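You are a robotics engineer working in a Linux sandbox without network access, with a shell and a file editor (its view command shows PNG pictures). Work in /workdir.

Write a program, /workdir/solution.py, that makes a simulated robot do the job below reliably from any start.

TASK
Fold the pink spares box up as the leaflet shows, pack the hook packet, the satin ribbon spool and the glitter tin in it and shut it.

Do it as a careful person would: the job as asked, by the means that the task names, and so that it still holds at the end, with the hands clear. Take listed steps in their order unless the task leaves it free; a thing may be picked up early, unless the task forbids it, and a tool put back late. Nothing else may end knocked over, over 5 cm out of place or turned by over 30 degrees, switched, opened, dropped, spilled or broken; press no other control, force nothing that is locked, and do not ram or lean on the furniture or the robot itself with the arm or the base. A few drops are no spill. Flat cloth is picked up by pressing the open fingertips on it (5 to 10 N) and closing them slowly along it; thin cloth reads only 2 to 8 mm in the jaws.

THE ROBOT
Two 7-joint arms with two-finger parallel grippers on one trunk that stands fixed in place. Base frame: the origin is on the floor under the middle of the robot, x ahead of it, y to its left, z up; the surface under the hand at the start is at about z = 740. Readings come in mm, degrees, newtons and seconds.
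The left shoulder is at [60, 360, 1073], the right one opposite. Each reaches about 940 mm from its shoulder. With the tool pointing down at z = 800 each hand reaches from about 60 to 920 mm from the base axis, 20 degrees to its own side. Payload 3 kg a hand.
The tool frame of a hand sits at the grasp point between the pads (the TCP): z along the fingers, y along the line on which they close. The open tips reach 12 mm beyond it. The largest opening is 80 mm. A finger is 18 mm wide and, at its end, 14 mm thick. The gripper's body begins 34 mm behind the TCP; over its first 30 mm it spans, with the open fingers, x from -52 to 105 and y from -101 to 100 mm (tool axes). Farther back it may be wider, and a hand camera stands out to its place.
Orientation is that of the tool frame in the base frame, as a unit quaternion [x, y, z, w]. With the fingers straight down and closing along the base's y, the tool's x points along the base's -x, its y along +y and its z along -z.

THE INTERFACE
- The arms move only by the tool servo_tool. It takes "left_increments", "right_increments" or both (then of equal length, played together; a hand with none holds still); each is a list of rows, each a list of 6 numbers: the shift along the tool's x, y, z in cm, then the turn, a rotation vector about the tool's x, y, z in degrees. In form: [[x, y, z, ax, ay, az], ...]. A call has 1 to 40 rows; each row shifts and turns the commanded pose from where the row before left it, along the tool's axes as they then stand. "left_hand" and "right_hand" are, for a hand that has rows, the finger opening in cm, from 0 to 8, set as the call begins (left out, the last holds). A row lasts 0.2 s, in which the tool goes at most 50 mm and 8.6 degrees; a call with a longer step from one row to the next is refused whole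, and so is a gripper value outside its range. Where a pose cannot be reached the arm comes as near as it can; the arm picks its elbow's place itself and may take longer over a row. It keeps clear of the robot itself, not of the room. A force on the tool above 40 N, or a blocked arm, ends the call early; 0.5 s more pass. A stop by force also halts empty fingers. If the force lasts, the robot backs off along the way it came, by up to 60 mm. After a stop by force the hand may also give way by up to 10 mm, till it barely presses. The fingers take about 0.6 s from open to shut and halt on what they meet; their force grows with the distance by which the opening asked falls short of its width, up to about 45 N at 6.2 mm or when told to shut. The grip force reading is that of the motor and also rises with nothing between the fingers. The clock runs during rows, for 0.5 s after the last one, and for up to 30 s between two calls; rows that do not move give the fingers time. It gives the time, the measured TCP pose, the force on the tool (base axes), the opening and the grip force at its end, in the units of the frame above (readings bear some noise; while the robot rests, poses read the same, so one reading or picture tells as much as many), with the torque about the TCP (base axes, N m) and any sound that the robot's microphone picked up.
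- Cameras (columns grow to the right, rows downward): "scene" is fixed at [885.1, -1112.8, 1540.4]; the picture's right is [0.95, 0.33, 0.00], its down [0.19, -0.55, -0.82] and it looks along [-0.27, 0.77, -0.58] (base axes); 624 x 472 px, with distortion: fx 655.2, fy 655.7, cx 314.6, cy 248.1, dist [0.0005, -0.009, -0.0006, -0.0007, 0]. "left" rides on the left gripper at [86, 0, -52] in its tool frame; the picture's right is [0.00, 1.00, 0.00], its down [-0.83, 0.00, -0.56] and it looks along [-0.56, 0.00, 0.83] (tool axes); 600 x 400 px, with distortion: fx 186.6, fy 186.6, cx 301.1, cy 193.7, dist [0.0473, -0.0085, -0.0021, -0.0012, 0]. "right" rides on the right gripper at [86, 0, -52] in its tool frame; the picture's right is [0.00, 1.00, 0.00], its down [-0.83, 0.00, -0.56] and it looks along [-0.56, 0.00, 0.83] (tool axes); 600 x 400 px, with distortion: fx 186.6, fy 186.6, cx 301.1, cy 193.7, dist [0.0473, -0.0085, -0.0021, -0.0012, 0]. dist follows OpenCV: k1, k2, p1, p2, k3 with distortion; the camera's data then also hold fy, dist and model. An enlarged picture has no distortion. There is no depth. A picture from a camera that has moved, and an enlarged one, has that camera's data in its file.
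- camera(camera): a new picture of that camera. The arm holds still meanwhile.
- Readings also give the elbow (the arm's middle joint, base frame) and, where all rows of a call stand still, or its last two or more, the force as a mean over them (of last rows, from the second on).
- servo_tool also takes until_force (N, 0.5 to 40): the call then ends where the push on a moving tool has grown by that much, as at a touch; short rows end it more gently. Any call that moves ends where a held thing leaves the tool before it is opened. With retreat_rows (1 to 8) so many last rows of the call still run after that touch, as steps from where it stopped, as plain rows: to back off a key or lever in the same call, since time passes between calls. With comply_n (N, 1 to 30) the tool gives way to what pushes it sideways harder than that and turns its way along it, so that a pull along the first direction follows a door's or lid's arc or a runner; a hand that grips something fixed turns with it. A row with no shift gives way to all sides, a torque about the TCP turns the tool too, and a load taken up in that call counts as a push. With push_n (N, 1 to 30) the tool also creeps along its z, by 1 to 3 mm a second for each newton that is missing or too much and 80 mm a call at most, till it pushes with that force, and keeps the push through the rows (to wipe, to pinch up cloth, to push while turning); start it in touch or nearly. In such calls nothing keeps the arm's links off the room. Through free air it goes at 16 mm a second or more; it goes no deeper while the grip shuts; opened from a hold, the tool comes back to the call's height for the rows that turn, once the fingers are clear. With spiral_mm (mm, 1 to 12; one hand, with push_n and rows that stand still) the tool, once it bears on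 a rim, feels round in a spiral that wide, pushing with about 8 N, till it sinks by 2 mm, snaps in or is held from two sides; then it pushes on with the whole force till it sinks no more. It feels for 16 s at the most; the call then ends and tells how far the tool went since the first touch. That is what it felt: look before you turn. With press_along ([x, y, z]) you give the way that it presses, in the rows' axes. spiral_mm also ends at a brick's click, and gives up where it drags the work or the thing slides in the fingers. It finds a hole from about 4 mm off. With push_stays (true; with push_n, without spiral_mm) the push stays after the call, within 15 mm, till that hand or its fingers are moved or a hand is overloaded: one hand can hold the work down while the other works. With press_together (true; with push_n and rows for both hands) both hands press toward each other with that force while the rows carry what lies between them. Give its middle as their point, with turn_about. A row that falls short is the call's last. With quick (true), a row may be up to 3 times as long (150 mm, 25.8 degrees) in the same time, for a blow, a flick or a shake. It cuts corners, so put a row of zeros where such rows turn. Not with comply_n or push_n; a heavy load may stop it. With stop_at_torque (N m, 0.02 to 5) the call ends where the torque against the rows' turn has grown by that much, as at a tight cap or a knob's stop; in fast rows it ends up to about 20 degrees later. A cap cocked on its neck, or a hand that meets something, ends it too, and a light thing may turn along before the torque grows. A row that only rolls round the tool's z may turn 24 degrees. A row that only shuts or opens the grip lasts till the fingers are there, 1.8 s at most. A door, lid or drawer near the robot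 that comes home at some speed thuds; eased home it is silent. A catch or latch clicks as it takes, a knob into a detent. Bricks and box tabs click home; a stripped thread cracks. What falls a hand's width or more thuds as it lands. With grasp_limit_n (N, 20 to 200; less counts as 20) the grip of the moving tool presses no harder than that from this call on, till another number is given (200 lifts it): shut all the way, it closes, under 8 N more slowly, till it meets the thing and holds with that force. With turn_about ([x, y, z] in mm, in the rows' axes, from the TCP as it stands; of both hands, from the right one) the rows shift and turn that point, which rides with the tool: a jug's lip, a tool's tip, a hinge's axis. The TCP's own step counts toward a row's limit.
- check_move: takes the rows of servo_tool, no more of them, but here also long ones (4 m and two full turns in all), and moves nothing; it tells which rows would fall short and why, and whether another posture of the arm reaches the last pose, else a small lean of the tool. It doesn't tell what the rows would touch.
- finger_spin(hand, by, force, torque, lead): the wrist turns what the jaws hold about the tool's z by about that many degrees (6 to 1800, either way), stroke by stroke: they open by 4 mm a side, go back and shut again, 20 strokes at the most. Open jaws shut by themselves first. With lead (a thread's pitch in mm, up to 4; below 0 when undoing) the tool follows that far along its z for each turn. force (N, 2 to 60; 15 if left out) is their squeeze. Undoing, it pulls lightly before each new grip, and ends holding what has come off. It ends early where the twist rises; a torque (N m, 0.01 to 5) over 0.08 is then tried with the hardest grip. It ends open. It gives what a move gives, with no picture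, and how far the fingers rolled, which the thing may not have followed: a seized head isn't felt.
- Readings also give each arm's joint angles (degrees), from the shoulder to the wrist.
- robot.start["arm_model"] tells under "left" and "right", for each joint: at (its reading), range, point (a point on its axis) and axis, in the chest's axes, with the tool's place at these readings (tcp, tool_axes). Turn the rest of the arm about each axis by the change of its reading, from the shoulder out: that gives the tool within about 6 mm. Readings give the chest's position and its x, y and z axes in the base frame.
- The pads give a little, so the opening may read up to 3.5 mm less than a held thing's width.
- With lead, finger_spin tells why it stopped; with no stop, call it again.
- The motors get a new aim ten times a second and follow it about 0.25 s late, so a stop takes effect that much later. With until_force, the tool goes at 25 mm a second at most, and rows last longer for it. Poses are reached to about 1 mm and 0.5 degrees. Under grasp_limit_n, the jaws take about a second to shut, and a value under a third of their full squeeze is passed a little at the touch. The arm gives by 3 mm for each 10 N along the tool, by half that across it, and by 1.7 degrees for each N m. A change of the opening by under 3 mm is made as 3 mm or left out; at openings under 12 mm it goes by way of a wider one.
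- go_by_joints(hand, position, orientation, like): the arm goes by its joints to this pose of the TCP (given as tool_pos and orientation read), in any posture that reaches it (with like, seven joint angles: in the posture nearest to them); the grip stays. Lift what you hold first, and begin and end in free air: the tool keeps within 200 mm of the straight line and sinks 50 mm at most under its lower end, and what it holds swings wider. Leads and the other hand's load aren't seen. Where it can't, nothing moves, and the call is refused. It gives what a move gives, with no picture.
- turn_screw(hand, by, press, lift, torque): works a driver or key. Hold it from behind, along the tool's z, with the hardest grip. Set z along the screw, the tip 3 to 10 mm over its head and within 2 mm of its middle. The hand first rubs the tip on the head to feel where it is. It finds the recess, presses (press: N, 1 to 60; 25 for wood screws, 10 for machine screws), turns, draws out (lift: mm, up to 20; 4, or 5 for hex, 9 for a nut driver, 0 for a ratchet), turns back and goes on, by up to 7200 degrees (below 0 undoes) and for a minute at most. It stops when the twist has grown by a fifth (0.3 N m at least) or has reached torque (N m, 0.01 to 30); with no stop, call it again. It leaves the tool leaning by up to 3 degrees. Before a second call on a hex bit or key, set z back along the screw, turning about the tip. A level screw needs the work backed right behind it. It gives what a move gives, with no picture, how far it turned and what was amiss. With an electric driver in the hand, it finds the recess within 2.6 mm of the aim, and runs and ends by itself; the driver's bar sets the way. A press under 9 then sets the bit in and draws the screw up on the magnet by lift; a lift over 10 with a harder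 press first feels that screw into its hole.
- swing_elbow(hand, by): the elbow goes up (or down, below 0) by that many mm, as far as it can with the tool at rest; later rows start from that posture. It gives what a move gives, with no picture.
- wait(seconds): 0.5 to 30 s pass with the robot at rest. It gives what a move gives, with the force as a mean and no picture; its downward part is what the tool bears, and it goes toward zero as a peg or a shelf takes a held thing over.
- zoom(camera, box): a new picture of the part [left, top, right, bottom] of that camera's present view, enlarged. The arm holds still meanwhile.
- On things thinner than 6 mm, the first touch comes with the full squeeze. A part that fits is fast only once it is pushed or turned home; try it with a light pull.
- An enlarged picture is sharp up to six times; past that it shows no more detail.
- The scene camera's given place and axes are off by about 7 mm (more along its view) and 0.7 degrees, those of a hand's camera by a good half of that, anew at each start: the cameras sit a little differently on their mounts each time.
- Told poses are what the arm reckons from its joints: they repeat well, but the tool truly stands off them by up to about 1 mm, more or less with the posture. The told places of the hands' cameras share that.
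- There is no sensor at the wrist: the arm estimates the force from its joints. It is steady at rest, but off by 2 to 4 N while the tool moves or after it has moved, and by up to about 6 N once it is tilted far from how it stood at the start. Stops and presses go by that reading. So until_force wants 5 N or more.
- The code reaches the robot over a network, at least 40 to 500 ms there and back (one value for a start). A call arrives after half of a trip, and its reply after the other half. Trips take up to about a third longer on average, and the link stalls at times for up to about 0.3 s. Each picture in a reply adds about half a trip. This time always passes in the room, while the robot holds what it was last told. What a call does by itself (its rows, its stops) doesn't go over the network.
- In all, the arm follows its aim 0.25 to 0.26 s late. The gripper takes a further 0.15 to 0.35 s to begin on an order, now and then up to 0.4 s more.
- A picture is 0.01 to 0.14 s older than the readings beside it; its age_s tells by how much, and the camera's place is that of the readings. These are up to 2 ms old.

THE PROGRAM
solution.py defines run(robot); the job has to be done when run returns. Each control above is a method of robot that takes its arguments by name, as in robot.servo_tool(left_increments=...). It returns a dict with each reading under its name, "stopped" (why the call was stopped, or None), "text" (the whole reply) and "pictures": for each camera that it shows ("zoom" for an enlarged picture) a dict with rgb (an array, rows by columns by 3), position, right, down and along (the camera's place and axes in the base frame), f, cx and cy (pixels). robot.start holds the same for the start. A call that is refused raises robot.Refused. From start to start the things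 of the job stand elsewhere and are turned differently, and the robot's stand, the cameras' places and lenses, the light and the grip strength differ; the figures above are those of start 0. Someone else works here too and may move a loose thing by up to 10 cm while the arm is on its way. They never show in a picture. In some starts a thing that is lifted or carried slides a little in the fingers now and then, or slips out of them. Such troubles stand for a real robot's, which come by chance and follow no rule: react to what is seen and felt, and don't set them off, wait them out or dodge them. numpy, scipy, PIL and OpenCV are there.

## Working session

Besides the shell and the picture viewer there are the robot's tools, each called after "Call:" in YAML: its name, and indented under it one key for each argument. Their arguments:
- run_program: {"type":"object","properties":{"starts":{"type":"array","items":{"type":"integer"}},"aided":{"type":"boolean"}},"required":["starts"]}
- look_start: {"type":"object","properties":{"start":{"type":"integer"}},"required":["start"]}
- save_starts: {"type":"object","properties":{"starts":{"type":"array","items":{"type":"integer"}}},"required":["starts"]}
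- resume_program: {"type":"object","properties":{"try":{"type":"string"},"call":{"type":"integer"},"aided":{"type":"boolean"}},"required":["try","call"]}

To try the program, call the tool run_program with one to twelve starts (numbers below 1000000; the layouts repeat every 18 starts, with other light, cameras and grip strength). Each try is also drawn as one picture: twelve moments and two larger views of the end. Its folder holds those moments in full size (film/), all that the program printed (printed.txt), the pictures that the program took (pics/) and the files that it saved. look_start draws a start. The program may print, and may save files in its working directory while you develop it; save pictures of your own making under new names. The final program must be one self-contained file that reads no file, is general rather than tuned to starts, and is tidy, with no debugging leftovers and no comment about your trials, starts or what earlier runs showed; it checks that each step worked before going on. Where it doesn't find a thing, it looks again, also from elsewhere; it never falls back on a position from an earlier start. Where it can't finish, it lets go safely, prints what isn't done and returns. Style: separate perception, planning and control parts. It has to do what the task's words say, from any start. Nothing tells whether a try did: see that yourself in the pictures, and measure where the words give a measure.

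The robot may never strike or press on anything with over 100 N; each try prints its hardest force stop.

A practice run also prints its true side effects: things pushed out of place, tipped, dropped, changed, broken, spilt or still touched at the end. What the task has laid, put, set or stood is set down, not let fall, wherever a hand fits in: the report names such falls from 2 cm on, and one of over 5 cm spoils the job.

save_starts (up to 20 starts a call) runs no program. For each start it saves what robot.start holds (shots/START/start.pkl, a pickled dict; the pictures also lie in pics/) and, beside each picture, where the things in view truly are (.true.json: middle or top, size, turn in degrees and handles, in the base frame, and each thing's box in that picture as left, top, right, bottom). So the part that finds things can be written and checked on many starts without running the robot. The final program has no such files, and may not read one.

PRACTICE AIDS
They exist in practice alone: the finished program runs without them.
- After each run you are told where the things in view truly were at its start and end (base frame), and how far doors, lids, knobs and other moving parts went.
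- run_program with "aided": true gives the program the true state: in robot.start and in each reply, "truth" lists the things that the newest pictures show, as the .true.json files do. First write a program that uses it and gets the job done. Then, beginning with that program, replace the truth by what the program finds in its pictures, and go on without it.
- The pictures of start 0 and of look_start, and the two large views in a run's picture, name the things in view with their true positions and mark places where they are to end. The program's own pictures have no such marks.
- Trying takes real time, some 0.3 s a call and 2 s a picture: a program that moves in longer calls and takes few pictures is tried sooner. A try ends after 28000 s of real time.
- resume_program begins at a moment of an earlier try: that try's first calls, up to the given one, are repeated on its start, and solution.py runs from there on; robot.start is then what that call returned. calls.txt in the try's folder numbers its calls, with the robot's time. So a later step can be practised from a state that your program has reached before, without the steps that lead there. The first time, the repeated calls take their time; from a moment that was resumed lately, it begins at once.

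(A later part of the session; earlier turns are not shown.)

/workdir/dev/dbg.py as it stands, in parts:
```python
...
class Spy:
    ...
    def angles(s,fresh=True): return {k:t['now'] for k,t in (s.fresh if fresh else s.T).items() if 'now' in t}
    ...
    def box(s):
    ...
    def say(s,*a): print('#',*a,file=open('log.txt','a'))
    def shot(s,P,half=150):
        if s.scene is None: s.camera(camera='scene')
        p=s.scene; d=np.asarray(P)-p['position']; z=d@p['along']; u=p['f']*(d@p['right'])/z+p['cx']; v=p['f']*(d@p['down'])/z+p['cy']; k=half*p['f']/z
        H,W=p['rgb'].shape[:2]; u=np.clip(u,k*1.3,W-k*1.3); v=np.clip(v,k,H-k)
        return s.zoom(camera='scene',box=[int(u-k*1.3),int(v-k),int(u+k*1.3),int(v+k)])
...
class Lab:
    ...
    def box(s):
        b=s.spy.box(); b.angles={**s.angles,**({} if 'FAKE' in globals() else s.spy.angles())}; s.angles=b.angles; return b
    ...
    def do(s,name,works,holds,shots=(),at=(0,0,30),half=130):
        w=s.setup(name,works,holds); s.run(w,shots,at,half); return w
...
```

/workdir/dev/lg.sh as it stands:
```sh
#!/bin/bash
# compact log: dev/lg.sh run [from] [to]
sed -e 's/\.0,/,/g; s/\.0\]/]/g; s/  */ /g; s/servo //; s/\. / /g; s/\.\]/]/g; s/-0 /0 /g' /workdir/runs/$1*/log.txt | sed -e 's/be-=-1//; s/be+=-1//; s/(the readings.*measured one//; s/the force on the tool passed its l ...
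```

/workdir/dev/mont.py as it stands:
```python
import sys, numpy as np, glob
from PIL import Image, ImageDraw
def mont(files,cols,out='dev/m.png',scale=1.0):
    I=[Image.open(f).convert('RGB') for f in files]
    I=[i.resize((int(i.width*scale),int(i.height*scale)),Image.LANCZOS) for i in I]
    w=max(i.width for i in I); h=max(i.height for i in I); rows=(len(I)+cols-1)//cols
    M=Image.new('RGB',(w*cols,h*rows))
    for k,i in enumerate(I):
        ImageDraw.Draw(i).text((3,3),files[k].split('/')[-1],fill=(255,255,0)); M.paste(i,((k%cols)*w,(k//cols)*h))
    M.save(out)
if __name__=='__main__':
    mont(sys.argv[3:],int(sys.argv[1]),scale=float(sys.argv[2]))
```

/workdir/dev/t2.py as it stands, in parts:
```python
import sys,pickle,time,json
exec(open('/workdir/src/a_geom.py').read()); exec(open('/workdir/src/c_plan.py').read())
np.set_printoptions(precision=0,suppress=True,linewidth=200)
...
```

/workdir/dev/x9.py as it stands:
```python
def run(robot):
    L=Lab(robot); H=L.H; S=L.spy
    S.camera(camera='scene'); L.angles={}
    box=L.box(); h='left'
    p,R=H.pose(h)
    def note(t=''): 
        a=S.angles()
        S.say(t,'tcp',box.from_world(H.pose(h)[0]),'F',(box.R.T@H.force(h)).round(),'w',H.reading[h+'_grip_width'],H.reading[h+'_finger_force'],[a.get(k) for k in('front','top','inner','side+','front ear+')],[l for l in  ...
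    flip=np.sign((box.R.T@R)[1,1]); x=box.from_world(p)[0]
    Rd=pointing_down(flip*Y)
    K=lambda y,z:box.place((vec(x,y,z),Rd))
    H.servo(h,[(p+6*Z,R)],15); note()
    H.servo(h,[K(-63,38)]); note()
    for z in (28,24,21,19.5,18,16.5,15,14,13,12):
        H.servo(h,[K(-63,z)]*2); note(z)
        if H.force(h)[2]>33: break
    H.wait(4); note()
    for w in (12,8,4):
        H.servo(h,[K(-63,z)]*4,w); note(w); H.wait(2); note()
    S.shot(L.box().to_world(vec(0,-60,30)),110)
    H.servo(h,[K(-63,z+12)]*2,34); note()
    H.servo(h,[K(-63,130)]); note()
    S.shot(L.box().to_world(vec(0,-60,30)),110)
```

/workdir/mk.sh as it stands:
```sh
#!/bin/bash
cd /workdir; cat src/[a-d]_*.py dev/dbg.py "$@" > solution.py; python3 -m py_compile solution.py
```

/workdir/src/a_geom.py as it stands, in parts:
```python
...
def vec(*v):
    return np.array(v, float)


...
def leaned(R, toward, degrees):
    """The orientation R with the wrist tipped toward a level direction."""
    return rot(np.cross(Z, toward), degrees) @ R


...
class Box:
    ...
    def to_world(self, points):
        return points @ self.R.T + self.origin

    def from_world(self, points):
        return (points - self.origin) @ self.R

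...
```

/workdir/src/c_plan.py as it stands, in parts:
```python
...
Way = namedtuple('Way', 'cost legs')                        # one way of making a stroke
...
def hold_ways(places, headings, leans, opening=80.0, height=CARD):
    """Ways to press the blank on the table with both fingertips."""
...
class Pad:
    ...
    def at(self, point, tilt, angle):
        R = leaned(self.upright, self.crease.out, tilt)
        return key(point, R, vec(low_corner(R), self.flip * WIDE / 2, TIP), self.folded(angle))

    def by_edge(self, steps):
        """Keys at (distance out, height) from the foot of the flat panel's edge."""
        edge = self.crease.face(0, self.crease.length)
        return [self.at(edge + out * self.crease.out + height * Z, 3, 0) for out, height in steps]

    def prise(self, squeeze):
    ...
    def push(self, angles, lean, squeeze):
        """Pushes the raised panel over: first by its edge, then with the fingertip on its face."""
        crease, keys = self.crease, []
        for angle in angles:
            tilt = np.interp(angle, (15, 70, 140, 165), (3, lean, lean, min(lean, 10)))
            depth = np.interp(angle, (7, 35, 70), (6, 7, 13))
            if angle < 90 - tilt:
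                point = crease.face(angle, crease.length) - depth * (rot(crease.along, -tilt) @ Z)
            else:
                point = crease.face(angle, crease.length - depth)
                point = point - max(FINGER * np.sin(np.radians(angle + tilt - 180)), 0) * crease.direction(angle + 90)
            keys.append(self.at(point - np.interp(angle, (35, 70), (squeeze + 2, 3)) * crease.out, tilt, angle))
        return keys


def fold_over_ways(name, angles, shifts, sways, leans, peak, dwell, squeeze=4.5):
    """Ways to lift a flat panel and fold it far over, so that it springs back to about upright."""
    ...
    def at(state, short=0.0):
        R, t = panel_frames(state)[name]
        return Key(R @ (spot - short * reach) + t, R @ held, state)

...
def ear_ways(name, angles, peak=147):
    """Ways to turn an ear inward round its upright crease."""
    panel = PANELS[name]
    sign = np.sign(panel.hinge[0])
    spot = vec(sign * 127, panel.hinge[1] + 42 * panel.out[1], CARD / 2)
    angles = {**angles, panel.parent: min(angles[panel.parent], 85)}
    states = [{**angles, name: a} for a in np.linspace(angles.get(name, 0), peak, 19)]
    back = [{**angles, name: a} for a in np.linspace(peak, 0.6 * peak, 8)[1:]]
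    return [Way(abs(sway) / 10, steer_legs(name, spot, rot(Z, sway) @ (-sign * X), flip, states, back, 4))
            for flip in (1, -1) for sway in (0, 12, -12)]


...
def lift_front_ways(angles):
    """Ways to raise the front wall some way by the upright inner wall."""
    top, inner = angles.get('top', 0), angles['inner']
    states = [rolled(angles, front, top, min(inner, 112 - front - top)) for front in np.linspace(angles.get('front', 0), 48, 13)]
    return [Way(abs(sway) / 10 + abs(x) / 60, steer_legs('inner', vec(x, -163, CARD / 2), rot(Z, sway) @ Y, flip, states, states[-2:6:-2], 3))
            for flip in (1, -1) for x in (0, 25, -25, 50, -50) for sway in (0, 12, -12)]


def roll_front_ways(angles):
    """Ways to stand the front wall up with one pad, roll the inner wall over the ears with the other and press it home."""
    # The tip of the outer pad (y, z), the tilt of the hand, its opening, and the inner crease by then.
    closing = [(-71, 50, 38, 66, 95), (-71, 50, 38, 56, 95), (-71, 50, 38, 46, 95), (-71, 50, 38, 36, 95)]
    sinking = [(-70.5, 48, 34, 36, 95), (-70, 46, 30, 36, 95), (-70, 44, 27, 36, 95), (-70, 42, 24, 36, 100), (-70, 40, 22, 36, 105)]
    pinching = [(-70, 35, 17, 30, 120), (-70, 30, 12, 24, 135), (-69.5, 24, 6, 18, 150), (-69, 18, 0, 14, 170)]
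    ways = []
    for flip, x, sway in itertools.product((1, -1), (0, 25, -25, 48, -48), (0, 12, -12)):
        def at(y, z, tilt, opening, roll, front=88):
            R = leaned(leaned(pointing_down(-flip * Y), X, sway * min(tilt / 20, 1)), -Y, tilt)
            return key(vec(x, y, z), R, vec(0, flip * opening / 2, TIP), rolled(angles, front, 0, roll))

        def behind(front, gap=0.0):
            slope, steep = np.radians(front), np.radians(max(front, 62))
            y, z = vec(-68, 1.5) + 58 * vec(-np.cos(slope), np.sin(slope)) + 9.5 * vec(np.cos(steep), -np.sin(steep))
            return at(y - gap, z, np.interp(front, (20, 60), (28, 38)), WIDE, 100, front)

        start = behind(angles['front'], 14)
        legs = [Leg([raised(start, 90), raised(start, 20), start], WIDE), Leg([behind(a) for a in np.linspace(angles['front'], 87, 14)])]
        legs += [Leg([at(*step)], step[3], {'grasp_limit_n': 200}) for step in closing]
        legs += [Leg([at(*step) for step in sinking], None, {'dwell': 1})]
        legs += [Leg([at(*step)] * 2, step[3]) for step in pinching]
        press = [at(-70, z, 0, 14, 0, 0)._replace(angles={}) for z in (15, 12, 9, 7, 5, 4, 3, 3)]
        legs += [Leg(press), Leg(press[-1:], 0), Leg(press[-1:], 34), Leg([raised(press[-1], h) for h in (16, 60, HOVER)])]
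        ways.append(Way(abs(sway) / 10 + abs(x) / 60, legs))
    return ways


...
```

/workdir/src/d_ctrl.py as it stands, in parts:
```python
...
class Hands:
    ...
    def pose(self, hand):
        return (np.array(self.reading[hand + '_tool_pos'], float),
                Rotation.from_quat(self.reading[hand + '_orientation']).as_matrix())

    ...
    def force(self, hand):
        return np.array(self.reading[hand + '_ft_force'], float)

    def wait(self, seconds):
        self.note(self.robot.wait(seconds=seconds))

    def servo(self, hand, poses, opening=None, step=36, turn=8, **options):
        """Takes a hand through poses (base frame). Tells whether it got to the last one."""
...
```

```bash
cd /workdir
python3 - <<'E'
s=open('/workdir/dev/x9.py').read()
a=s.index('    for z in (28'); b=s.index('    S.shot(')
s=s[:a]+'''    H.servo(h,[K(-63,38)]*4,6); note('pinch')
    for z in (28,24,21,19.5,18,16.5,15,14,13,12):
        H.servo(h,[K(-63,z)]*2); note(z)
        if H.force(h)[2]>33: break
    H.wait(4); note()
    for w in (13,6,20):
        H.servo(h,[K(-63,z)]*4,w); note(w); H.wait(2); note()
'''+s[b:]
open('/workdir/dev/x9.py','w').write(s)
E
./mk.sh dev/x9.py
```

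```text
(no output)
```

Call:
resume_program:
  try: "037_start1"
  call: 95
  aided: true

```text
start 1: the program ran to its end; ended at 253 s after 20 calls; force stops 0; side effects: spares box is still touched; spares box lid is still touched; picture: runs/043_start1/film.png
truly, at the start (base frame, mm): pink spares box middle [542.0, 85.0, 741.0], turned 68.0 degrees; hook packet middle [822.0, 257.0, 749.0], turned 169.0 degrees; pink spares box inside top [540.0, 85.0, 743.0], turned 68.0 degrees; satin ribbon spool middle [524.0, 282.0, 749.0], turned 26.0 degrees; glitter tin middle [732.0, 210.0, 749.0], turned 6.0 degrees; box leaflet middle [590.0, 434.0, 873.0], turned 0.0 degrees; pink spares box left side middle [500.0, -20.0, 741.0], turned to -0.0 degrees (shut 90.0, open 0.0); pink spares box left front ear middle [586.0, -54.0, 741.0], turned to -0.0 degrees (shut 90.0, open 0.0); pink spares box left back ear middle [415.0, 15.0, 741.0], turned to 0.0 degrees (shut 90.0, open 0.0); pink spares box front wall middle [627.0, 50.0, 741.0], turned to -0.0 degrees (shut 90.0, open 0.0); pink spares box wall top middle [654.0, 39.0, 741.0], turned to -0.0 degrees (shut 90.0, open 0.0); pink spares box inner wall middle [680.0, 29.0, 741.0], turned to -0.0 degrees (shut 90.0, open 0.0); pink spares box back wall middle [456.0, 119.0, 741.0], turned to -0.0 degrees (shut 90.0, open 0.0); pink spares box left lid wing middle [335.0, 59.0, 741.0], turned to 0.0 degrees (shut 90.0, open 0.0); pink spares box lid middle [375.0, 151.0, 741.0], turned to -0.0 degrees (shut 90.0, open 0.0); pink spares box right side middle [583.0, 189.0, 741.0], turned to -0.0 degrees (shut 90.0, open 0.0)
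truly, at the end (base frame, mm): pink spares box middle [549.0, 93.0, 741.0], turned 69.0 degrees; hook packet middle [822.0, 257.0, 749.0], turned 169.0 degrees; satin ribbon spool middle [524.0, 282.0, 749.0], turned 26.0 degrees; glitter tin middle [732.0, 210.0, 749.0], turned 6.0 degrees; pink spares box back wall middle [463.0, 127.0, 741.0], turned to 0.0 degrees (shut 90.0, open 0.0); pink spares box left back ear middle [431.0, 43.0, 767.0], turned to -1.1 degrees (shut 90.0, open 0.0); pink spares box inner wall middle [617.0, 66.0, 795.0], turned to 75.3 degrees (shut 90.0, open 0.0); pink spares box right front ear middle [633.0, 125.0, 770.0], turned to 82.7 degrees (shut 90.0, open 0.0); pink spares box lid middle [382.0, 159.0, 741.0], turned to 0.0 degrees (shut 90.0, open 0.0); pink spares box wall top middle [640.0, 57.0, 785.0], turned to 37.7 degrees (shut 90.0, open 0.0); pink spares box left lid wing middle [342.0, 66.0, 742.0], turned to 0.4 degrees (shut 90.0, open 0.0); pink spares box front wall middle [626.0, 63.0, 762.0], turned to 52.3 degrees (shut 90.0, open 0.0); pink spares box left side middle [516.0, 10.0, 767.0], turned to 83.8 degrees (shut 90.0, open 0.0); pink spares box right side middle [582.0, 176.0, 767.0], turned to 83.8 degrees (shut 90.0, open 0.0); pink spares box right back ear middle [496.0, 210.0, 767.0], turned to -0.4 degrees (shut 90.0, open 0.0); pink spares box left front ear middle [589.0, 13.0, 770.0], turned to 82.7 degrees (shut 90.0, open 0.0)
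truly, parts that move: pink spares box left side turns from 90 (shut) to 0 (open) degrees: -0 at the start, -0 to 88.4 on the way, 83.8 at the end; pink spares box left front ear turns from 90 (shut) to 0 (open) degrees: -0 at the start, -0 to 90.2 on the way, 82.7 at the end; pink spares box left back ear turns from 90 (shut) to 0 (open) degrees: 0 at the start, -1.1 to 0 on the way, -1.1 at the end; pink spares box front wall turns from 90 (shut) to 0 (open) degrees: -0 at the start, -0 to 90.5 on the way, 52.3 at the end; pink spares box wall top turns from 90 (shut) to 0 (open) degrees: -0 at the start, -0 to 72.4 on the way, 37.7 at the end; pink spares box inner wall turns from 90 (shut) to 0 (open) degrees: -0 at the start, -0 to 121 on the way, 75.3 at the end; pink spares box back wall turns from 90 (shut) to 0 (open) degrees: -0 at the start, -0 to 0.3 on the way, 0 at the end; pink spares box left lid wing turns from 90 (shut) to 0 (open) degrees: 0 at the start, 0 to 0.4 on the way, 0.4 at the end
```

```bash
cd /workdir; grep -e '^#' -e stopped runs/043_start1/log.txt | cut -c1-170
```

```text
#  tcp [ 50.5 -63.   25.8] F [ 3. -1. 14.] w 15.1 0.2 [90.5, 60.3, 114.9, 88.0, 90.0] []
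#  tcp [ 50.5 -60.   24. ] F [ 2. -0.  0.] w 15.6 1.7 [90.0, 52.5, 118.2, 87.6, 89.6] []
# pinch tcp [ 50.9 -62.3  25. ] F [ 1. -4. -1.] w 9.6 9.0 [90.5, 57.3, 121.0, 87.7, 90.0] []
# 28 tcp [ 50.9 -62.5  22.9] F [ 2.  2. 16.] w 9.1 8.4 [90.5, 59.5, 119.9, 87.8, 90.0] []
# 24 tcp [ 50.9 -62.6  22.7] F [ 2.  5. 23.] w 9.1 8.4 [90.5, 60.7, 118.8, 88.0, 90.0] []
# 21 tcp [ 50.9 -62.6  22.4] F [ 3.  8. 29.] w 9.1 8.7 [90.3, 62.8, 116.8, 88.0, 89.8] []
# 19.5 tcp [ 50.7 -62.7  22.1] F [ 3. 10. 32.] w 9.1 8.7 [90.2, 65.5, 114.4, 88.1, 89.7] []
# 18 tcp [ 50.7 -62.7  21.9] F [ 3. 11. 34.] w 9.1 8.9 [90.1, 67.6, 112.3, 88.2, 89.7] []
#  tcp [ 50.7 -62.8  21.1] F [ 3. 10. 32.] w 9.4 9.1 [89.9, 72.4, 107.8, 88.4, 89.6] []
# 13 tcp [ 50.8 -62.9  22.3] F [ 3. -1.  2.] w 13.5 1.2 [89.9, 67.7, 109.7, 88.2, 89.6] []
#  tcp [ 50.9 -62.8  22.3] F [ 3. -1.  2.] w 13.5 0.5 [89.8, 67.6, 109.7, 88.2, 89.6] []
# 6 tcp [ 50.8 -62.7  22.3] F [ 2. -1.  2.] w 9.1 8.6 [90.1, 67.6, 112.4, 88.2, 89.7] []
#  tcp [ 50.8 -62.7  22.3] F [ 2. -1.  2.] w 9.1 8.6 [90.1, 67.5, 112.4, 88.2, 89.7] []
# 20 tcp [ 50.8 -62.6  22.7] F [ 1. -1.  2.] w 20.3 0.5 [90.0, 63.4, 109.1, 88.1, 89.6] []
#  tcp [ 50.8 -62.6  22.7] F [ 1. -1.  2.] w 20.3 0.6 [90.0, 63.4, 109.1, 88.1, 89.6] []
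#  tcp [ 50.4 -61.7  22.3] F [ 2. -2. 10.] w 34.6 0.7 [90.4, 63.8, 99.2, 88.1, 90.2] []
#  tcp [ 52.  -61.  116.3] F [1. 0. 1.] w 34.3 0.2 [52.3, 37.7, 75.3, 83.8, 82.7] []
```

```bash
cd /workdir
python3 - <<'E'
s=open('/workdir/src/c_plan.py').read()
s=s.replace("np.interp(angle, (35, 70), (squeeze + 2, 3)) * crease.out","np.interp(angle, (35, 70, 110), (squeeze + 2, 3, 6)) * crease.out")
s=s.replace("for out, height in steps]\n","for out, height in steps]\n").replace("height * Z, 3, 0)","height * Z, 4, 0)").replace("(15, 70, 140, 165), (3, lean","(15, 70, 140, 165), (4, lean")
a=s.index("        press = [at(-70, z"); b=s.index("        ways.append(Way(abs(sway) / 10 + abs(x) / 60, legs))")
s=s[:a]+s[b:]
s=s.replace("(-69, 18, 0, 14, 170)]","(-69, 16, 0, 14, 170)]")
s=s.replace("min(angles[panel.parent], 85)","min(angles[panel.parent], 87)")
open('/workdir/src/c_plan.py','w').write(s)
E
cat > dev/x10.py <<'E'
def press(L,w):
    H=L.H; S=L.spy; h=w.hand; box=L.box()
    def note(t=''): 
        a=S.angles()
        S.say(t,'tcp',box.from_world(H.pose(h)[0]),'F',(box.R.T@H.force(h)).round(),'w',H.reading[h+'_grip_width'],H.reading[h+'_finger_force'],[a.get(k) for k in('front','top','inner','side+','side-')],[l[:80] for l in H.reading['text'].split('\n') if 'click' in l or 'microphone' in l])
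    p,R=H.aim[h]; note()
    H.servo(h,[(p,R)]*4,6); note('pinch')
    for dz in (2,4,6,8,10,12,13.5,15,16.5,18,19):
        H.servo(h,[(p-dz*Z,R)]*2); note(dz)
        if H.force(h)[2]>32: break
    H.wait(4); note()
    for t in (1,2,3):
        H.servo(h,[(p-dz*Z,leaned(R,box.R@Y,t))]*2); H.wait(2); note(f'tilt{t}')
    H.servo(h,[(p-dz*Z,R)]*2,34); H.aim[h]=H.pose(h); note('open')
    H.servo(h,[(p+10*Z,R),(p+110*Z,R)]); note()
    S.shot(L.box().to_world(vec(0,-60,30)),110)
def run(robot):
  try:
    L=Lab(robot); A=lambda: dict(L.box().angles)
    lid=hold_ways([(x,y) for x in(-25,0,25) for y in(160,)],(0,180),(0,15,-15))
    base=hold_ways([(x,104) for x in(-52,0,52)],(90,270),(0,10,-10))
    for s,t in((1,'+'),(-1,'-')):
        L.do('side'+t,fold_over_ways('side'+t,A(),(s*-30,0),(0,12,-12),(15,),176,5),lid,shots=(2,),at=(0,0,30))
    for t in '-+':
        L.do('front ear'+t,ear_ways('front ear'+t,A()),lid)
    L.spy.shot(L.box().to_world(vec(0,-50,30)),130)
    L.do('inner',fold_over_ways('inner',A(),(0,),(0,10,-10),(12,),140,4),base,at=(0,-60,30))
    L.do('lift',lift_front_ways(A()),base,at=(0,-60,30))
    w=L.do('roll',roll_front_ways(A()),base,at=(0,-60,30))
    press(L,w)
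  except SystemExit: pass
E
./mk.sh dev/x10.py; for n in 0 1 3 9; do python3 dev/fake.py $n | grep -v tcp | cut -c1-190; done
```

```text
ok 210 s
# side+ cost 1.3 gap 28 right 0.5 0.8 hold [  0.  154.5  17.1] [ 0.   1.  -0.3] 
# side- cost -1.8 gap 39 right 0.5 -2.2 hold [  0.  154.5  17.1] [ 0.   1.  -0.3] 
# front ear- cost -2.2 gap 83 right 0.0 -2.2 hold [  0.  154.5  17.1] [ 0.   1.  -0.3] 
# front ear+ cost -2.2 gap 37 right 0.0 -2.2 hold [  0.  154.5  17.1] [ 0.   1.  -0.3] 
# inner cost 1.8 gap 24 right 0.4 0.5 hold [-45.3 104.   16.6] [-1.   0.  -0.2] 
# lift cost 0.8 gap 37 right 0.8 0.0 hold [ 52.  104.   15.2] [-1.  0.  0.] 
# roll cost 1.0 gap 46 right 3.3 -2.3 hold [ 52.  104.   15.2] [-1.  0.  0.] 

ok 220 s
# side+ cost 3.3 gap 26 left 2.0 1.0 hold [  0.  154.5  17.1] [ 0.   1.  -0.3] 
# side- cost 1.2 gap 41 right 1.2 0.0 hold [ 25.  160.   15.2] [0. 1. 0.] 
# front ear- cost -3.0 gap 84 right 0.0 -3.0 hold [ 25.  160.   15.2] [0. 1. 0.] 
# front ear+ cost -1.1 gap 31 right 1.9 -3.0 hold [ 25.  160.   15.2] [0. 1. 0.] 
# inner cost 2.4 gap 22 right 0.4 0.5 hold [ 45.3 104.   16.6] [ 1.  -0.  -0.2] 
# lift cost -1.4 gap 36 right 1.1 -2.5 hold [ 45.3 104.   16.6] [ 1.  -0.  -0.2] 
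# roll cost 1.3 gap 27 right 3.6 -2.5 hold [ 45.3 104.   16.6] [ 1.  -0.  -0.2] 

ok 203 s
# side+ cost 1.9 gap 34 right 1.2 0.8 hold [  0.  154.5  17.1] [ 0.   1.  -0.3] 
# side- cost -0.6 gap 46 right 1.7 -2.2 hold [  0.  154.5  17.1] [ 0.   1.  -0.3] 
# front ear- cost -2.2 gap 83 right 0.0 -2.2 hold [  0.  154.5  17.1] [ 0.   1.  -0.3] 
# front ear+ cost -2.2 gap 33 right 0.0 -2.2 hold [  0.  154.5  17.1] [ 0.   1.  -0.3] 
# inner cost 3.7 gap 21 right 1.4 0.5 hold [ 45.3 104.   16.6] [ 1.  -0.  -0.2] 
# lift cost -2.1 gap 31 right 0.4 -2.5 hold [ 45.3 104.   16.6] [ 1.  -0.  -0.2] 
# roll cost 0.7 gap 27 right 2.9 -2.5 hold [ 45.3 104.   16.6] [ 1.  -0.  -0.2] 

ok 214 s
# side+ cost 1.2 gap 36 right 0.5 0.8 hold [  0.  154.5  17.1] [ 0.   1.  -0.3] 
# side- cost -1.1 gap 65 right 0.5 -1.6 hold [  0.  154.5  17.1] [ 0.   1.  -0.3] 
# front ear- cost -2.2 gap 83 right 0.0 -2.2 hold [  0.  154.5  17.1] [ 0.   1.  -0.3] 
# front ear+ cost -2.2 gap 49 right 0.0 -2.2 hold [  0.  154.5  17.1] [ 0.   1.  -0.3] 
# inner cost 3.7 gap 21 right 1.4 0.5 hold [-45.3 104.   16.6] [-1.   0.  -0.2] 
# lift cost 0.8 gap 38 right 0.8 0.0 hold [ 52.  104.   15.2] [-1.  0.  0.] 
# roll cost 1.0 gap 46 right 3.3 -2.3 hold [ 52.  104.   15.2] [-1.  0.  0.] 
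```

Call:
run_program:
  starts: [1,3]
  aided: true

```text
start 1: the program ran to its end; ended at 30 s after 11 calls; force stops 2, the hardest at 42 N; side effects: spares box lid is still touched; spares box right side is still touched; picture: runs/044_start1/film.png
truly, at the start (base frame, mm): pink spares box middle [542.0, 85.0, 741.0], turned 68.0 degrees; hook packet middle [822.0, 257.0, 749.0], turned 169.0 degrees; pink spares box inside top [540.0, 85.0, 743.0], turned 68.0 degrees; satin ribbon spool middle [524.0, 282.0, 749.0], turned 26.0 degrees; glitter tin middle [732.0, 210.0, 749.0], turned 6.0 degrees; box leaflet middle [590.0, 434.0, 873.0], turned 0.0 degrees; pink spares box left side middle [500.0, -20.0, 741.0], turned to -0.0 degrees (shut 90.0, open 0.0); pink spares box left front ear middle [586.0, -54.0, 741.0], turned to -0.0 degrees (shut 90.0, open 0.0); pink spares box left back ear middle [415.0, 15.0, 741.0], turned to 0.0 degrees (shut 90.0, open 0.0); pink spares box front wall middle [627.0, 50.0, 741.0], turned to -0.0 degrees (shut 90.0, open 0.0); pink spares box wall top middle [654.0, 39.0, 741.0], turned to -0.0 degrees (shut 90.0, open 0.0); pink spares box inner wall middle [680.0, 29.0, 741.0], turned to -0.0 degrees (shut 90.0, open 0.0); pink spares box back wall middle [456.0, 119.0, 741.0], turned to -0.0 degrees (shut 90.0, open 0.0); pink spares box left lid wing middle [335.0, 59.0, 741.0], turned to 0.0 degrees (shut 90.0, open 0.0); pink spares box lid middle [375.0, 151.0, 741.0], turned to -0.0 degrees (shut 90.0, open 0.0); pink spares box right side middle [583.0, 189.0, 741.0], turned to -0.0 degrees (shut 90.0, open 0.0)
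truly, at the end (base frame, mm): pink spares box middle [540.0, 75.0, 741.0], turned 66.0 degrees; hook packet middle [822.0, 257.0, 749.0], turned 169.0 degrees; pink spares box inside top [538.0, 76.0, 743.0], turned 66.0 degrees; satin ribbon spool middle [524.0, 282.0, 749.0], turned 26.0 degrees; glitter tin middle [732.0, 210.0, 749.0], turned 6.0 degrees; pink spares box lid middle [377.0, 150.0, 741.0], turned to 0.0 degrees (shut 90.0, open 0.0); pink spares box right side middle [568.0, 137.0, 758.0], turned to 139.2 degrees (shut 90.0, open 0.0); pink spares box back wall middle [456.0, 114.0, 741.0], turned to 0.0 degrees (shut 90.0, open 0.0); pink spares box right back ear middle [485.0, 176.0, 761.0], turned to -6.3 degrees (shut 90.0, open 0.0); pink spares box right lid wing middle [416.0, 243.0, 742.0], turned to 0.3 degrees (shut 90.0, open 0.0); pink spares box lid flap middle [302.0, 184.0, 742.0], turned to 0.1 degrees (shut 90.0, open 0.0); pink spares box front wall middle [624.0, 37.0, 742.0], turned to 0.1 degrees (shut 90.0, open 0.0); pink spares box left lid wing middle [332.0, 59.0, 742.0], turned to 0.2 degrees (shut 90.0, open 0.0); pink spares box right front ear middle [653.0, 100.0, 761.0], turned to -6.2 degrees (shut 90.0, open 0.0); pink spares box left back ear middle [410.0, 11.0, 742.0], turned to 1.0 degrees (shut 90.0, open 0.0); pink spares box wall top middle [650.0, 25.0, 742.0], turned to -0.0 degrees (shut 90.0, open 0.0)
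truly, parts that move: pink spares box left side turns from 90 (shut) to 0 (open) degrees: -0 at the start, -0 to -0 on the way, 0 at the end; pink spares box left front ear turns from 90 (shut) to 0 (open) degrees: -0 at the start, -0 to -0 on the way, -0 at the end; pink spares box left back ear turns from 90 (shut) to 0 (open) degrees: 0 at the start, 0 to 1 on the way, 1 at the end; pink spares box front wall turns from 90 (shut) to 0 (open) degrees: -0 at the start, -0.2 to 0.1 on the way, 0.1 at the end; pink spares box wall top turns from 90 (shut) to 0 (open) degrees: -0 at the start, -0 to -0 on the way, -0 at the end; pink spares box inner wall turns from 90 (shut) to 0 (open) degrees: -0 at the start, -0 to -0 on the way, -0 at the end; pink spares box back wall turns from 90 (shut) to 0 (open) degrees: -0 at the start, -0.2 to -0 on the way, 0 at the end; pink spares box left lid wing turns from 90 (shut) to 0 (open) degrees: 0 at the start, 0 to 0.2 on the way, 0.2 at the end

start 3: the program ran to its end; ended at 69 s after 33 calls; force stops 1, the hardest at 40 N; side effects: none; picture: runs/044_start3/film.png
truly, at the start (base frame, mm): pink spares box middle [546.0, -200.0, 741.0], turned 51.0 degrees; hook packet middle [607.0, -2.0, 749.0], turned 135.0 degrees; pink spares box inside top [545.0, -199.0, 743.0], turned 51.0 degrees; satin ribbon spool middle [805.0, -209.0, 749.0], turned -39.0 degrees; glitter tin middle [714.0, -92.0, 749.0], turned 47.0 degrees; box leaflet middle [759.0, 66.0, 873.0], turned -45.0 degrees; pink spares box left side middle [476.0, -288.0, 741.0], turned to -0.0 degrees (shut 90.0, open 0.0); pink spares box right lid wing middle [467.0, -8.0, 741.0], turned to 0.0 degrees (shut 90.0, open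 0.0); pink spares box left back ear middle [405.0, -231.0, 741.0], turned to 0.0 degrees (shut 90.0, open 0.0); pink spares box left front ear middle [549.0, -346.0, 741.0], turned to -0.0 degrees (shut 90.0, open 0.0); pink spares box right back ear middle [544.0, -55.0, 741.0], turned to 0.0 degrees (shut 90.0, open 0.0); pink spares box back wall middle [474.0, -143.0, 741.0], turned to -0.0 degrees (shut 90.0, open 0.0); pink spares box front wall middle [618.0, -258.0, 741.0], turned to -0.0 degrees (shut 90.0, open 0.0); pink spares box left lid wing middle [341.0, -165.0, 741.0], turned to 0.0 degrees (shut 90.0, open 0.0); pink spares box wall top middle [641.0, -276.0, 741.0], turned to -0.0 degrees (shut 90.0, open 0.0); pink spares box lid middle [406.0, -88.0, 741.0], turned to -0.0 degrees (shut 90.0, open 0.0)
truly, at the end (base frame, mm): pink spares box middle [546.0, -203.0, 742.0], turned 51.0 degrees; hook packet middle [607.0, -2.0, 749.0], turned 135.0 degrees; pink spares box inside top [544.0, -201.0, 743.0], turned 51.0 degrees; satin ribbon spool middle [805.0, -209.0, 749.0], turned -39.0 degrees; glitter tin middle [714.0, -92.0, 749.0], turned 47.0 degrees; pink spares box lid middle [406.0, -90.0, 741.0], turned to 0.0 degrees (shut 90.0, open 0.0); pink spares box back wall middle [474.0, -145.0, 742.0], turned to -0.0 degrees (shut 90.0, open 0.0); pink spares box lid flap middle [342.0, -38.0, 742.0], turned to 0.2 degrees (shut 90.0, open 0.0); pink spares box right lid wing middle [467.0, -10.0, 742.0], turned to 0.3 degrees (shut 90.0, open 0.0); pink spares box left lid wing middle [340.0, -167.0, 742.0], turned to 0.3 degrees (shut 90.0, open 0.0); pink spares box right back ear middle [544.0, -58.0, 745.0], turned to 0.6 degrees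 (shut 90.0, open 0.0); pink spares box left back ear middle [404.0, -232.0, 743.0], turned to 0.9 degrees (shut 90.0, open 0.0); pink spares box right side middle [616.0, -115.0, 745.0], turned to 8.0 degrees (shut 90.0, open 0.0); pink spares box left side middle [475.0, -290.0, 742.0], turned to 1.2 degrees (shut 90.0, open 0.0); pink spares box front wall middle [617.0, -260.0, 742.0], turned to 0.1 degrees (shut 90.0, open 0.0); pink spares box right front ear middle [688.0, -174.0, 745.0], turned to -0.0 degrees (shut 90.0, open 0.0)
truly, parts that move: pink spares box left side turns from 90 (shut) to 0 (open) degrees: -0 at the start, -0 to 1.3 on the way, 1.2 at the end; pink spares box right lid wing turns from 90 (shut) to 0 (open) degrees: 0 at the start, 0 to 0.3 on the way, 0.3 at the end; pink spares box left back ear turns from 90 (shut) to 0 (open) degrees: 0 at the start, 0 to 0.9 on the way, 0.9 at the end; pink spares box left front ear turns from 90 (shut) to 0 (open) degrees: -0 at the start, -0 to 0.1 on the way, 0.1 at the end; pink spares box right back ear turns from 90 (shut) to 0 (open) degrees: 0 at the start, 0 to 0.6 on the way, 0.6 at the end; pink spares box back wall turns from 90 (shut) to 0 (open) degrees: -0 at the start, -0.1 to -0 on the way, -0 at the end; pink spares box front wall turns from 90 (shut) to 0 (open) degrees: -0 at the start, -0.2 to 0.1 on the way, 0.1 at the end; pink spares box left lid wing turns from 90 (shut) to 0 (open) degrees: 0 at the start, 0 to 0.3 on the way, 0.3 at the end
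```

```bash
cd /workdir; for r in 044_start1 044_start3; do echo $r; dev/lg.sh $r | grep -e '^#' -e stopped -e wait | grep -v cost | cut -c1-150; done
```

```text
044_start1
8 26s l 23 [544.2 102 785.6] F [1 3 7] w 80.1 stopped in row 23 (left hand): F at 42 N  [18.7, 32.5, 7.6, 117.8, 6.5, 41, -180.9] [56, 39.8, 1.2, 111.
10 29s l 5 [544.3 98.9 784.1] F [3 2 7] w 80.1 stopped in row 5 (left hand): F at 41 N  [18.4, 32.8, 8.2, 117.7, 6, 40.6, -180.9] [56, 39.8, 1, 111.9,
# LEG FAILED 2
044_start3
10 29s wait r 0 [ 550.5 -195.8 766 ] F [ 0 0 1] w 80.0 | [543, -208, 742] 50.0 side+=8
18 53s wait r 0 [ 534.7 -208 767 ] F [0 -3 2] w 80.0 | [547, -203, 742] 51.0 side+=8 side-=1
21 56s l 5 [ 427 -105.9 757.1] F [ 1 -2 0] w 80.0 stopped in row 2 (left hand): F at 40 N  [47.5, 37.6, 0.6, 122.7, -33.1, 5.3, 42.3] [-2.2, 2.9, 14.2
# LEG FAILED 0
```

```bash
cd /workdir; W=170 dev/lg.sh 044_start1 5 12; W=170 dev/lg.sh 044_start3 4 26; python3 dev/mont.py 3 0.8 runs/044_start1/pics/*zoom*.png runs/044_start3/pics/*zoom*.png
```

```text
4 12s go_by l 0 [556.7 230.5 978.8] F [-1 2 2] w 80.1 | [542, 86, 742] 68.0 
5 14s l 4 [576.9 189.2 881.8] F [1 0 2] w 80.1 | [542, 86, 742] 68.0 
6 16s l 4 [576.6 187.2 778.7] F [2 0 2] w 80.1 | [542, 86, 742] 68.0 
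7 21s l 22 [572.5 177.8 756.9] F [ 8 10 7] w 80.1 | [542, 85, 742] 68.0 
8 26s l 23 [544.2 102 785.6] F [1 3 7] w 80.1 stopped in row 23 (left hand): F at 42 N  [18.7, 32.5, 7.6, 117.8, 6.5, 41, -180.9] [56, 39.8, 1.2, 111.9, -32.1, 29.8, 108.
9 28s r 4 [399.6 143 756.1] F [-4 -9 29] w 80.1 | [540, 78, 741] 66.0 be+=-4 fe+=-3 side+=137
10 29s l 5 [544.3 98.9 784.1] F [3 2 7] w 80.1 stopped in row 5 (left hand): F at 41 N  [18.4, 32.8, 8.2, 117.7, 6, 40.6, -180.9] [56, 39.8, 1, 111.9, -32.1, 29.6, 108.2]
# LEG FAILED 2
3 6s l 7 [ 425.1 -103.8 757.2] F [ 1 -1 -1] w 80.0 | [546, -200, 742] 51.0 
4 7s l 4 [ 425.9 -104.5 756.4] F [-2 7 27] w 80.0 | [547, -201, 741] 51.0 
5 10s go_by r 0 [548.7 -96.4 978.7] F [-2 -1 0] w 80.0 | [547, -201, 742] 51.0 
6 12s r 4 [ 614.4 -114.7 880.6] F [-1 0 -0] w 80.0 | [547, -201, 742] 51.0 
7 13s r 4 [ 612.9 -117 778.1] F [-1 0 -0] w 80.0 | [547, -201, 742] 51.0 
8 18s r 22 [ 604.9 -126.3 755.7] F [3 5 0] w 80.0 | [545, -204, 742] 51.0 
9 23s r 23 [ 550.4 -196 765.9] F [ 0 0 1] w 80.0 | [543, -208, 742] 50.0 side+=8
10 29s wait r 0 [ 550.5 -195.8 766 ] F [ 0 0 1] w 80.0 | [543, -208, 742] 50.0 side+=8
12 31s r 9 [ 577.4 -161.8 895.6] F [-1 -2 -0] w 80.0 | [543, -208, 742] 50.0 side+=8
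# side- cost -0.6 gap 49 right 1.7 -2.2 hold [ 0 154.5 17.1] [ 0 1 -0.3] 
13 34s go_by r 0 [ 490.3 -270 964.3] F [ 1 -1 1] w 80.0 | [543, -208, 742] 50.0 side+=8
14 36s r 4 [ 467.8 -287.5 881.7] F [ 0 0 1] w 80.0 | [543, -208, 742] 50.0 side+=8
15 37s r 4 [ 469.8 -284.4 778.6] F [-1 -1 -0] w 80.0 | [543, -208, 742] 50.0 
16 42s r 22 [ 477.9 -275.2 756.7] F [-5 -7 7] w 80.0 | [546, -204, 742] 51.0 
17 47s r 23 [ 534.7 -208 766.9] F [0 -3 2] w 80.0 | [547, -203, 742] 51.0 side+=8 side-=1
18 53s wait r 0 [ 534.7 -208 767 ] F [0 -3 2] w 80.0 | [547, -203, 742] 51.0 side+=8 side-=1
20 55s r 9 [ 505.7 -242 897.1] F [ 0 -2 -1] w 80.0 | [547, -203, 742] 51.0 side+=8 side-=1
# front ear- cost 364.3 gap 24 left 363.4 0.0 hold [ 25 160 15.2] [0 -1 0] card 12 leg 2 ball 0 at [-169 61 9] {'back': 0, 'front': 0, 'top': 0, 'lid': 0} table -18 margi
21 56s l 5 [ 427 -105.9 757.1] F [ 1 -2 0] w 80.0 stopped in row 2 (left hand): F at 40 N  [47.5, 37.6, 0.6, 122.7, -33.1, 5.3, 42.3] [-2.2, 2.9, 14.2, 145.6, 35.5, 32.2,
22 58s l 6 [ 425 -104.7 881.9] F [ 2 -2 -1] w 80.0 | [546, -203, 742] 51.0 side-=1
23 go_by_joints REFUSED it found no way there; nothing moved
24 61s go_by r 0 [ 500.7 -229.6 1027.8] F [-2 -1 -0] w 80.0 | [546, -203, 742] 51.0 side+=8 side-=1
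25 64s r 7 [ 473.9 -128.4 929.6] F [ 12 -13 7] w 80.0 right ha:row 5 (row 5: the arm would meet the other arm; short by 19.0 mm and 2.0 degrees) | [546, -203, 742] 51.0 s
```

View /workdir/dev/m.png

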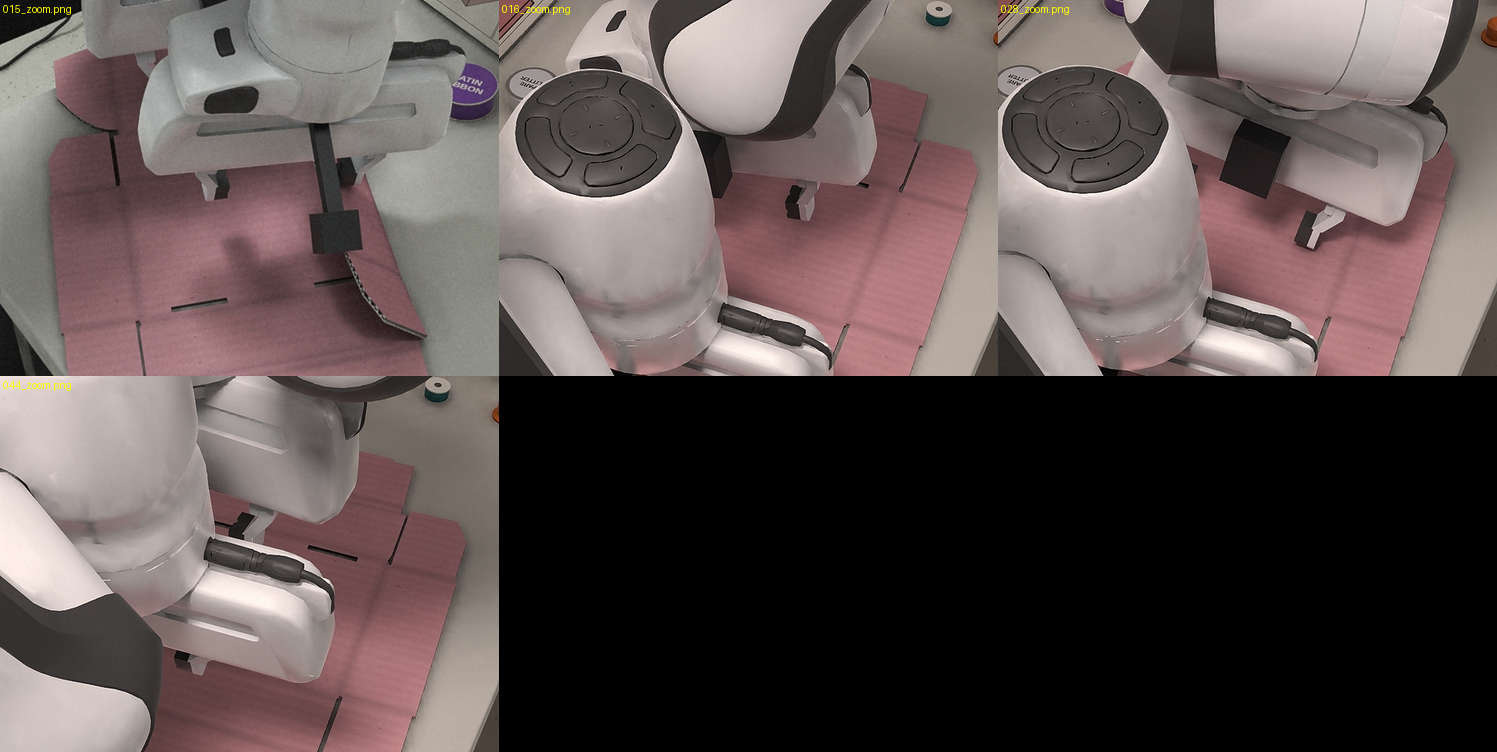

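```bash
cd /workdir
python3 - <<'E'
s=open('/workdir/dev/x9.py').read()
a=s.index("    H.servo(h,[K(-63,38)]*4,6)"); b=s.index('    S.shot(')
s=s[:a]+'''    H.servo(h,[K(-63,38)]*4,8); note('pinch')
    T=lambda z,t:(K(-63,z)[0],leaned(K(-63,z)[1],box.R@Y,t))
    for z,t in ((28,0),(24,1),(21,2),(19,2),(17.5,2),(16,2)):
        H.servo(h,[T(z,t)]*2); note((z,t))
        if H.force(h)[2]>31: break
    for i in range(6):
        H.wait(2); note()
        if H.force(h)[2]<34: z-=1
        t=min(t+0.7,4); H.servo(h,[T(z,t)]*2); note((z,t))
'''+s[b:]
open('/workdir/dev/x9.py','w').write(s)
E
./mk.sh dev/x9.py
```

```text
(no output)
```

Call:
resume_program:
  try: "037_start1"
  call: 95
  aided: true

```text
start 1: the program ran to its end; ended at 257 s after 25 calls; force stops 0; side effects: spares box is still touched; spares box lid is still touched; picture: runs/045_start1/film.png
truly, at the start (base frame, mm): pink spares box middle [542.0, 85.0, 741.0], turned 68.0 degrees; hook packet middle [822.0, 257.0, 749.0], turned 169.0 degrees; pink spares box inside top [540.0, 85.0, 743.0], turned 68.0 degrees; satin ribbon spool middle [524.0, 282.0, 749.0], turned 26.0 degrees; glitter tin middle [732.0, 210.0, 749.0], turned 6.0 degrees; box leaflet middle [590.0, 434.0, 873.0], turned 0.0 degrees; pink spares box left side middle [500.0, -20.0, 741.0], turned to -0.0 degrees (shut 90.0, open 0.0); pink spares box left front ear middle [586.0, -54.0, 741.0], turned to -0.0 degrees (shut 90.0, open 0.0); pink spares box left back ear middle [415.0, 15.0, 741.0], turned to 0.0 degrees (shut 90.0, open 0.0); pink spares box front wall middle [627.0, 50.0, 741.0], turned to -0.0 degrees (shut 90.0, open 0.0); pink spares box wall top middle [654.0, 39.0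, 741.0], turned to -0.0 degrees (shut 90.0, open 0.0); pink spares box inner wall middle [680.0, 29.0, 741.0], turned to -0.0 degrees (shut 90.0, open 0.0); pink spares box back wall middle [456.0, 119.0, 741.0], turned to -0.0 degrees (shut 90.0, open 0.0); pink spares box left lid wing middle [335.0, 59.0, 741.0], turned to 0.0 degrees (shut 90.0, open 0.0); pink spares box lid middle [375.0, 151.0, 741.0], turned to -0.0 degrees (shut 90.0, open 0.0); pink spares box right side middle [583.0, 189.0, 741.0], turned to -0.0 degrees (shut 90.0, open 0.0)
truly, at the end (base frame, mm): pink spares box middle [549.0, 93.0, 741.0], turned 68.0 degrees; hook packet middle [822.0, 257.0, 749.0], turned 169.0 degrees; pink spares box inside top [547.0, 94.0, 743.0], turned 68.0 degrees; satin ribbon spool middle [524.0, 282.0, 749.0], turned 26.0 degrees; glitter tin middle [732.0, 210.0, 749.0], turned 6.0 degrees; pink spares box left back ear middle [432.0, 45.0, 767.0], turned to -1.1 degrees (shut 90.0, open 0.0); pink spares box back wall middle [463.0, 127.0, 741.0], turned to 0.0 degrees (shut 90.0, open 0.0); pink spares box lid middle [382.0, 159.0, 741.0], turned to 0.0 degrees (shut 90.0, open 0.0); pink spares box wall top middle [608.0, 70.0, 793.0], turned to 90.1 degrees (shut 90.0, open 0.0); pink spares box left lid wing middle [342.0, 66.0, 742.0], turned to 0.4 degrees (shut 90.0, open 0.0); pink spares box right front ear middle [629.0, 123.0, 767.0], turned to 89.6 degrees (shut 90.0, open 0.0); pink spares box left side middle [517.0, 12.0, 767.0], turned to 89.5 degrees (shut 90.0, open 0.0); pink spares box inner wall middle [605.0, 71.0, 767.0], turned to 89.2 degrees (shut 90.0, open 0.0); pink spares box front wall middle [611.0, 68.0, 767.0],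 turned to 89.4 degrees (shut 90.0, open 0.0); pink spares box right side middle [581.0, 174.0, 767.0], turned to 89.5 degrees (shut 90.0, open 0.0); pink spares box right back ear middle [496.0, 207.0, 767.0], turned to -0.4 degrees (shut 90.0, open 0.0)
truly, parts that move: pink spares box left side turns from 90 (shut) to 0 (open) degrees: -0 at the start, -0 to 89.5 on the way, 89.5 at the end; pink spares box left front ear turns from 90 (shut) to 0 (open) degrees: -0 at the start, -0 to -0 on the way, -0 at the end; pink spares box left back ear turns from 90 (shut) to 0 (open) degrees: 0 at the start, -1.1 to 0 on the way, -1.1 at the end; pink spares box front wall turns from 90 (shut) to 0 (open) degrees: -0 at the start, -0 to 90.5 on the way, 89.4 at the end; pink spares box wall top turns from 90 (shut) to 0 (open) degrees: -0 at the start, -0 to 91.7 on the way, 90.1 at the end; pink spares box inner wall turns from 90 (shut) to 0 (open) degrees: -0 at the start, -0 to 120.9 on the way, 89.2 at the end; pink spares box back wall turns from 90 (shut) to 0 (open) degrees: -0 at the start, -0 to 0.5 on the way, 0 at the end; pink spares box left lid wing turns from 90 (shut) to 0 (open) degrees: 0 at the start, 0 to 0.4 on the way, 0.4 at the end
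```

```bash
cd /workdir; grep -e '^#' -e stopped runs/045_start1/log.txt | cut -c1-170
```

```text
#  tcp [ 50.5 -63.   25.8] F [ 3. -1. 14.] w 15.1 0.2 [90.5, 60.3, 114.9, 88.0, 90.0] []
#  tcp [ 50.2 -60.1  24.1] F [ 2. -1.  1.] w 15.6 1.7 [90.0, 52.5, 118.2, 87.6, 89.6] []
# pinch tcp [ 50.4 -62.2  25.3] F [ 1. -4. -0.] w 9.6 8.1 [90.5, 57.2, 120.9, 87.7, 90.0] []
# (28, 0) tcp [ 50.6 -62.5  22.8] F [ 1.  1. 15.] w 9.1 7.3 [90.5, 59.5, 119.9, 87.8, 90.0] []
# (24, 1) tcp [ 50.6 -62.5  22.5] F [ 1.  5. 23.] w 9.1 7.4 [90.4, 61.9, 117.7, 88.0, 89.9] []
# (21, 2) tcp [ 50.7 -62.4  21.4] F [ 4.  6. 29.] w 9.4 7.6 [90.4, 71.4, 108.7, 88.4, 89.9] []
# (19, 2) tcp [ 50.5 -62.5  20.6] F [ 4.  7. 30.] w 9.6 8.4 [89.9, 80.1, 100.4, 88.8, 89.6] ['heard: click, click']
# (17.5, 2) tcp [ 50.6 -62.6  20.5] F [ 4.  8. 33.] w 9.6 8.2 [89.9, 80.4, 100.1, 88.8, 89.6] []
#  tcp [ 50.5 -62.6  20.4] F [ 4.  8. 33.] w 9.6 8.4 [89.9, 81.2, 99.3, 88.9, 89.6] []
# (16.5, 2.7) tcp [ 50.4 -62.5  20.2] F [ 4.  9. 34.] w 9.6 8.3 [90.2, 83.5, 97.0, 89.0, 89.8] []
#  tcp [ 50.5 -62.7  19.8] F [ 3.  9. 34.] w 9.6 8.8 [90.2, 86.6, 93.9, 89.1, 89.8] []
# (15.5, 3.4000000000000004) tcp [ 50.5 -62.6  19.5] F [ 4.  8. 35.] w 9.6 8.8 [90.5, 89.0, 91.5, 89.2, 90.0] []
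#  tcp [ 50.4 -62.8  19.4] F [ 4.  8. 34.] w 9.6 8.8 [90.5, 90.0, 90.6, 89.3, 90.0] []
15 243s servo l 2 [626.1 116.1 759.5] F [-4.  3.  6.] w 10.1 stopped in row 2 (left hand): the held thing left the tool; the commanded pose is now the measured one [5.6, 
# (15.5, 4) tcp [ 50.4 -62.9  19.5] F [1. 5. 6.] w 10.1 4.4 [89.9, 91.7, 88.9, 89.5, 89.6] []
#  tcp [ 50.4 -62.9  19.5] F [1. 5. 6.] w 9.9 4.3 [89.9, 91.7, 88.9, 89.5, 89.6] []
# (14.5, 4) tcp [ 50.4 -63.1  19.5] F [ 3. 11. 16.] w 10.7 5.4 [90.1, 91.7, 88.9, 89.5, 89.7] []
#  tcp [ 50.3 -63.2  19.5] F [ 3. 11. 17.] w 10.7 6.0 [90.1, 91.7, 88.9, 89.5, 89.7] []
# (13.5, 4) tcp [ 50.3 -63.2  19.5] F [ 3. 12. 19.] w 10.7 5.0 [90.1, 91.7, 88.9, 89.5, 89.7] []
#  tcp [ 50.3 -63.3  19.5] F [ 2. 12. 19.] w 10.7 5.2 [90.1, 91.7, 88.9, 89.5, 89.7] []
# (12.5, 4) tcp [ 50.2 -63.4  19.5] F [ 3. 13. 21.] w 10.7 6.2 [90.1, 91.7, 88.9, 89.5, 89.7] []
#  tcp [ 50.8 -63.8  23.6] F [1. 1. 2.] w 33.8 0.0 [89.4, 90.1, 89.1, 89.5, 89.6] []
#  tcp [ 51.4 -62.4 129.7] F [ 0. -1.  1.] w 33.8 0.1 [89.4, 90.1, 89.2, 89.5, 89.6] []
```

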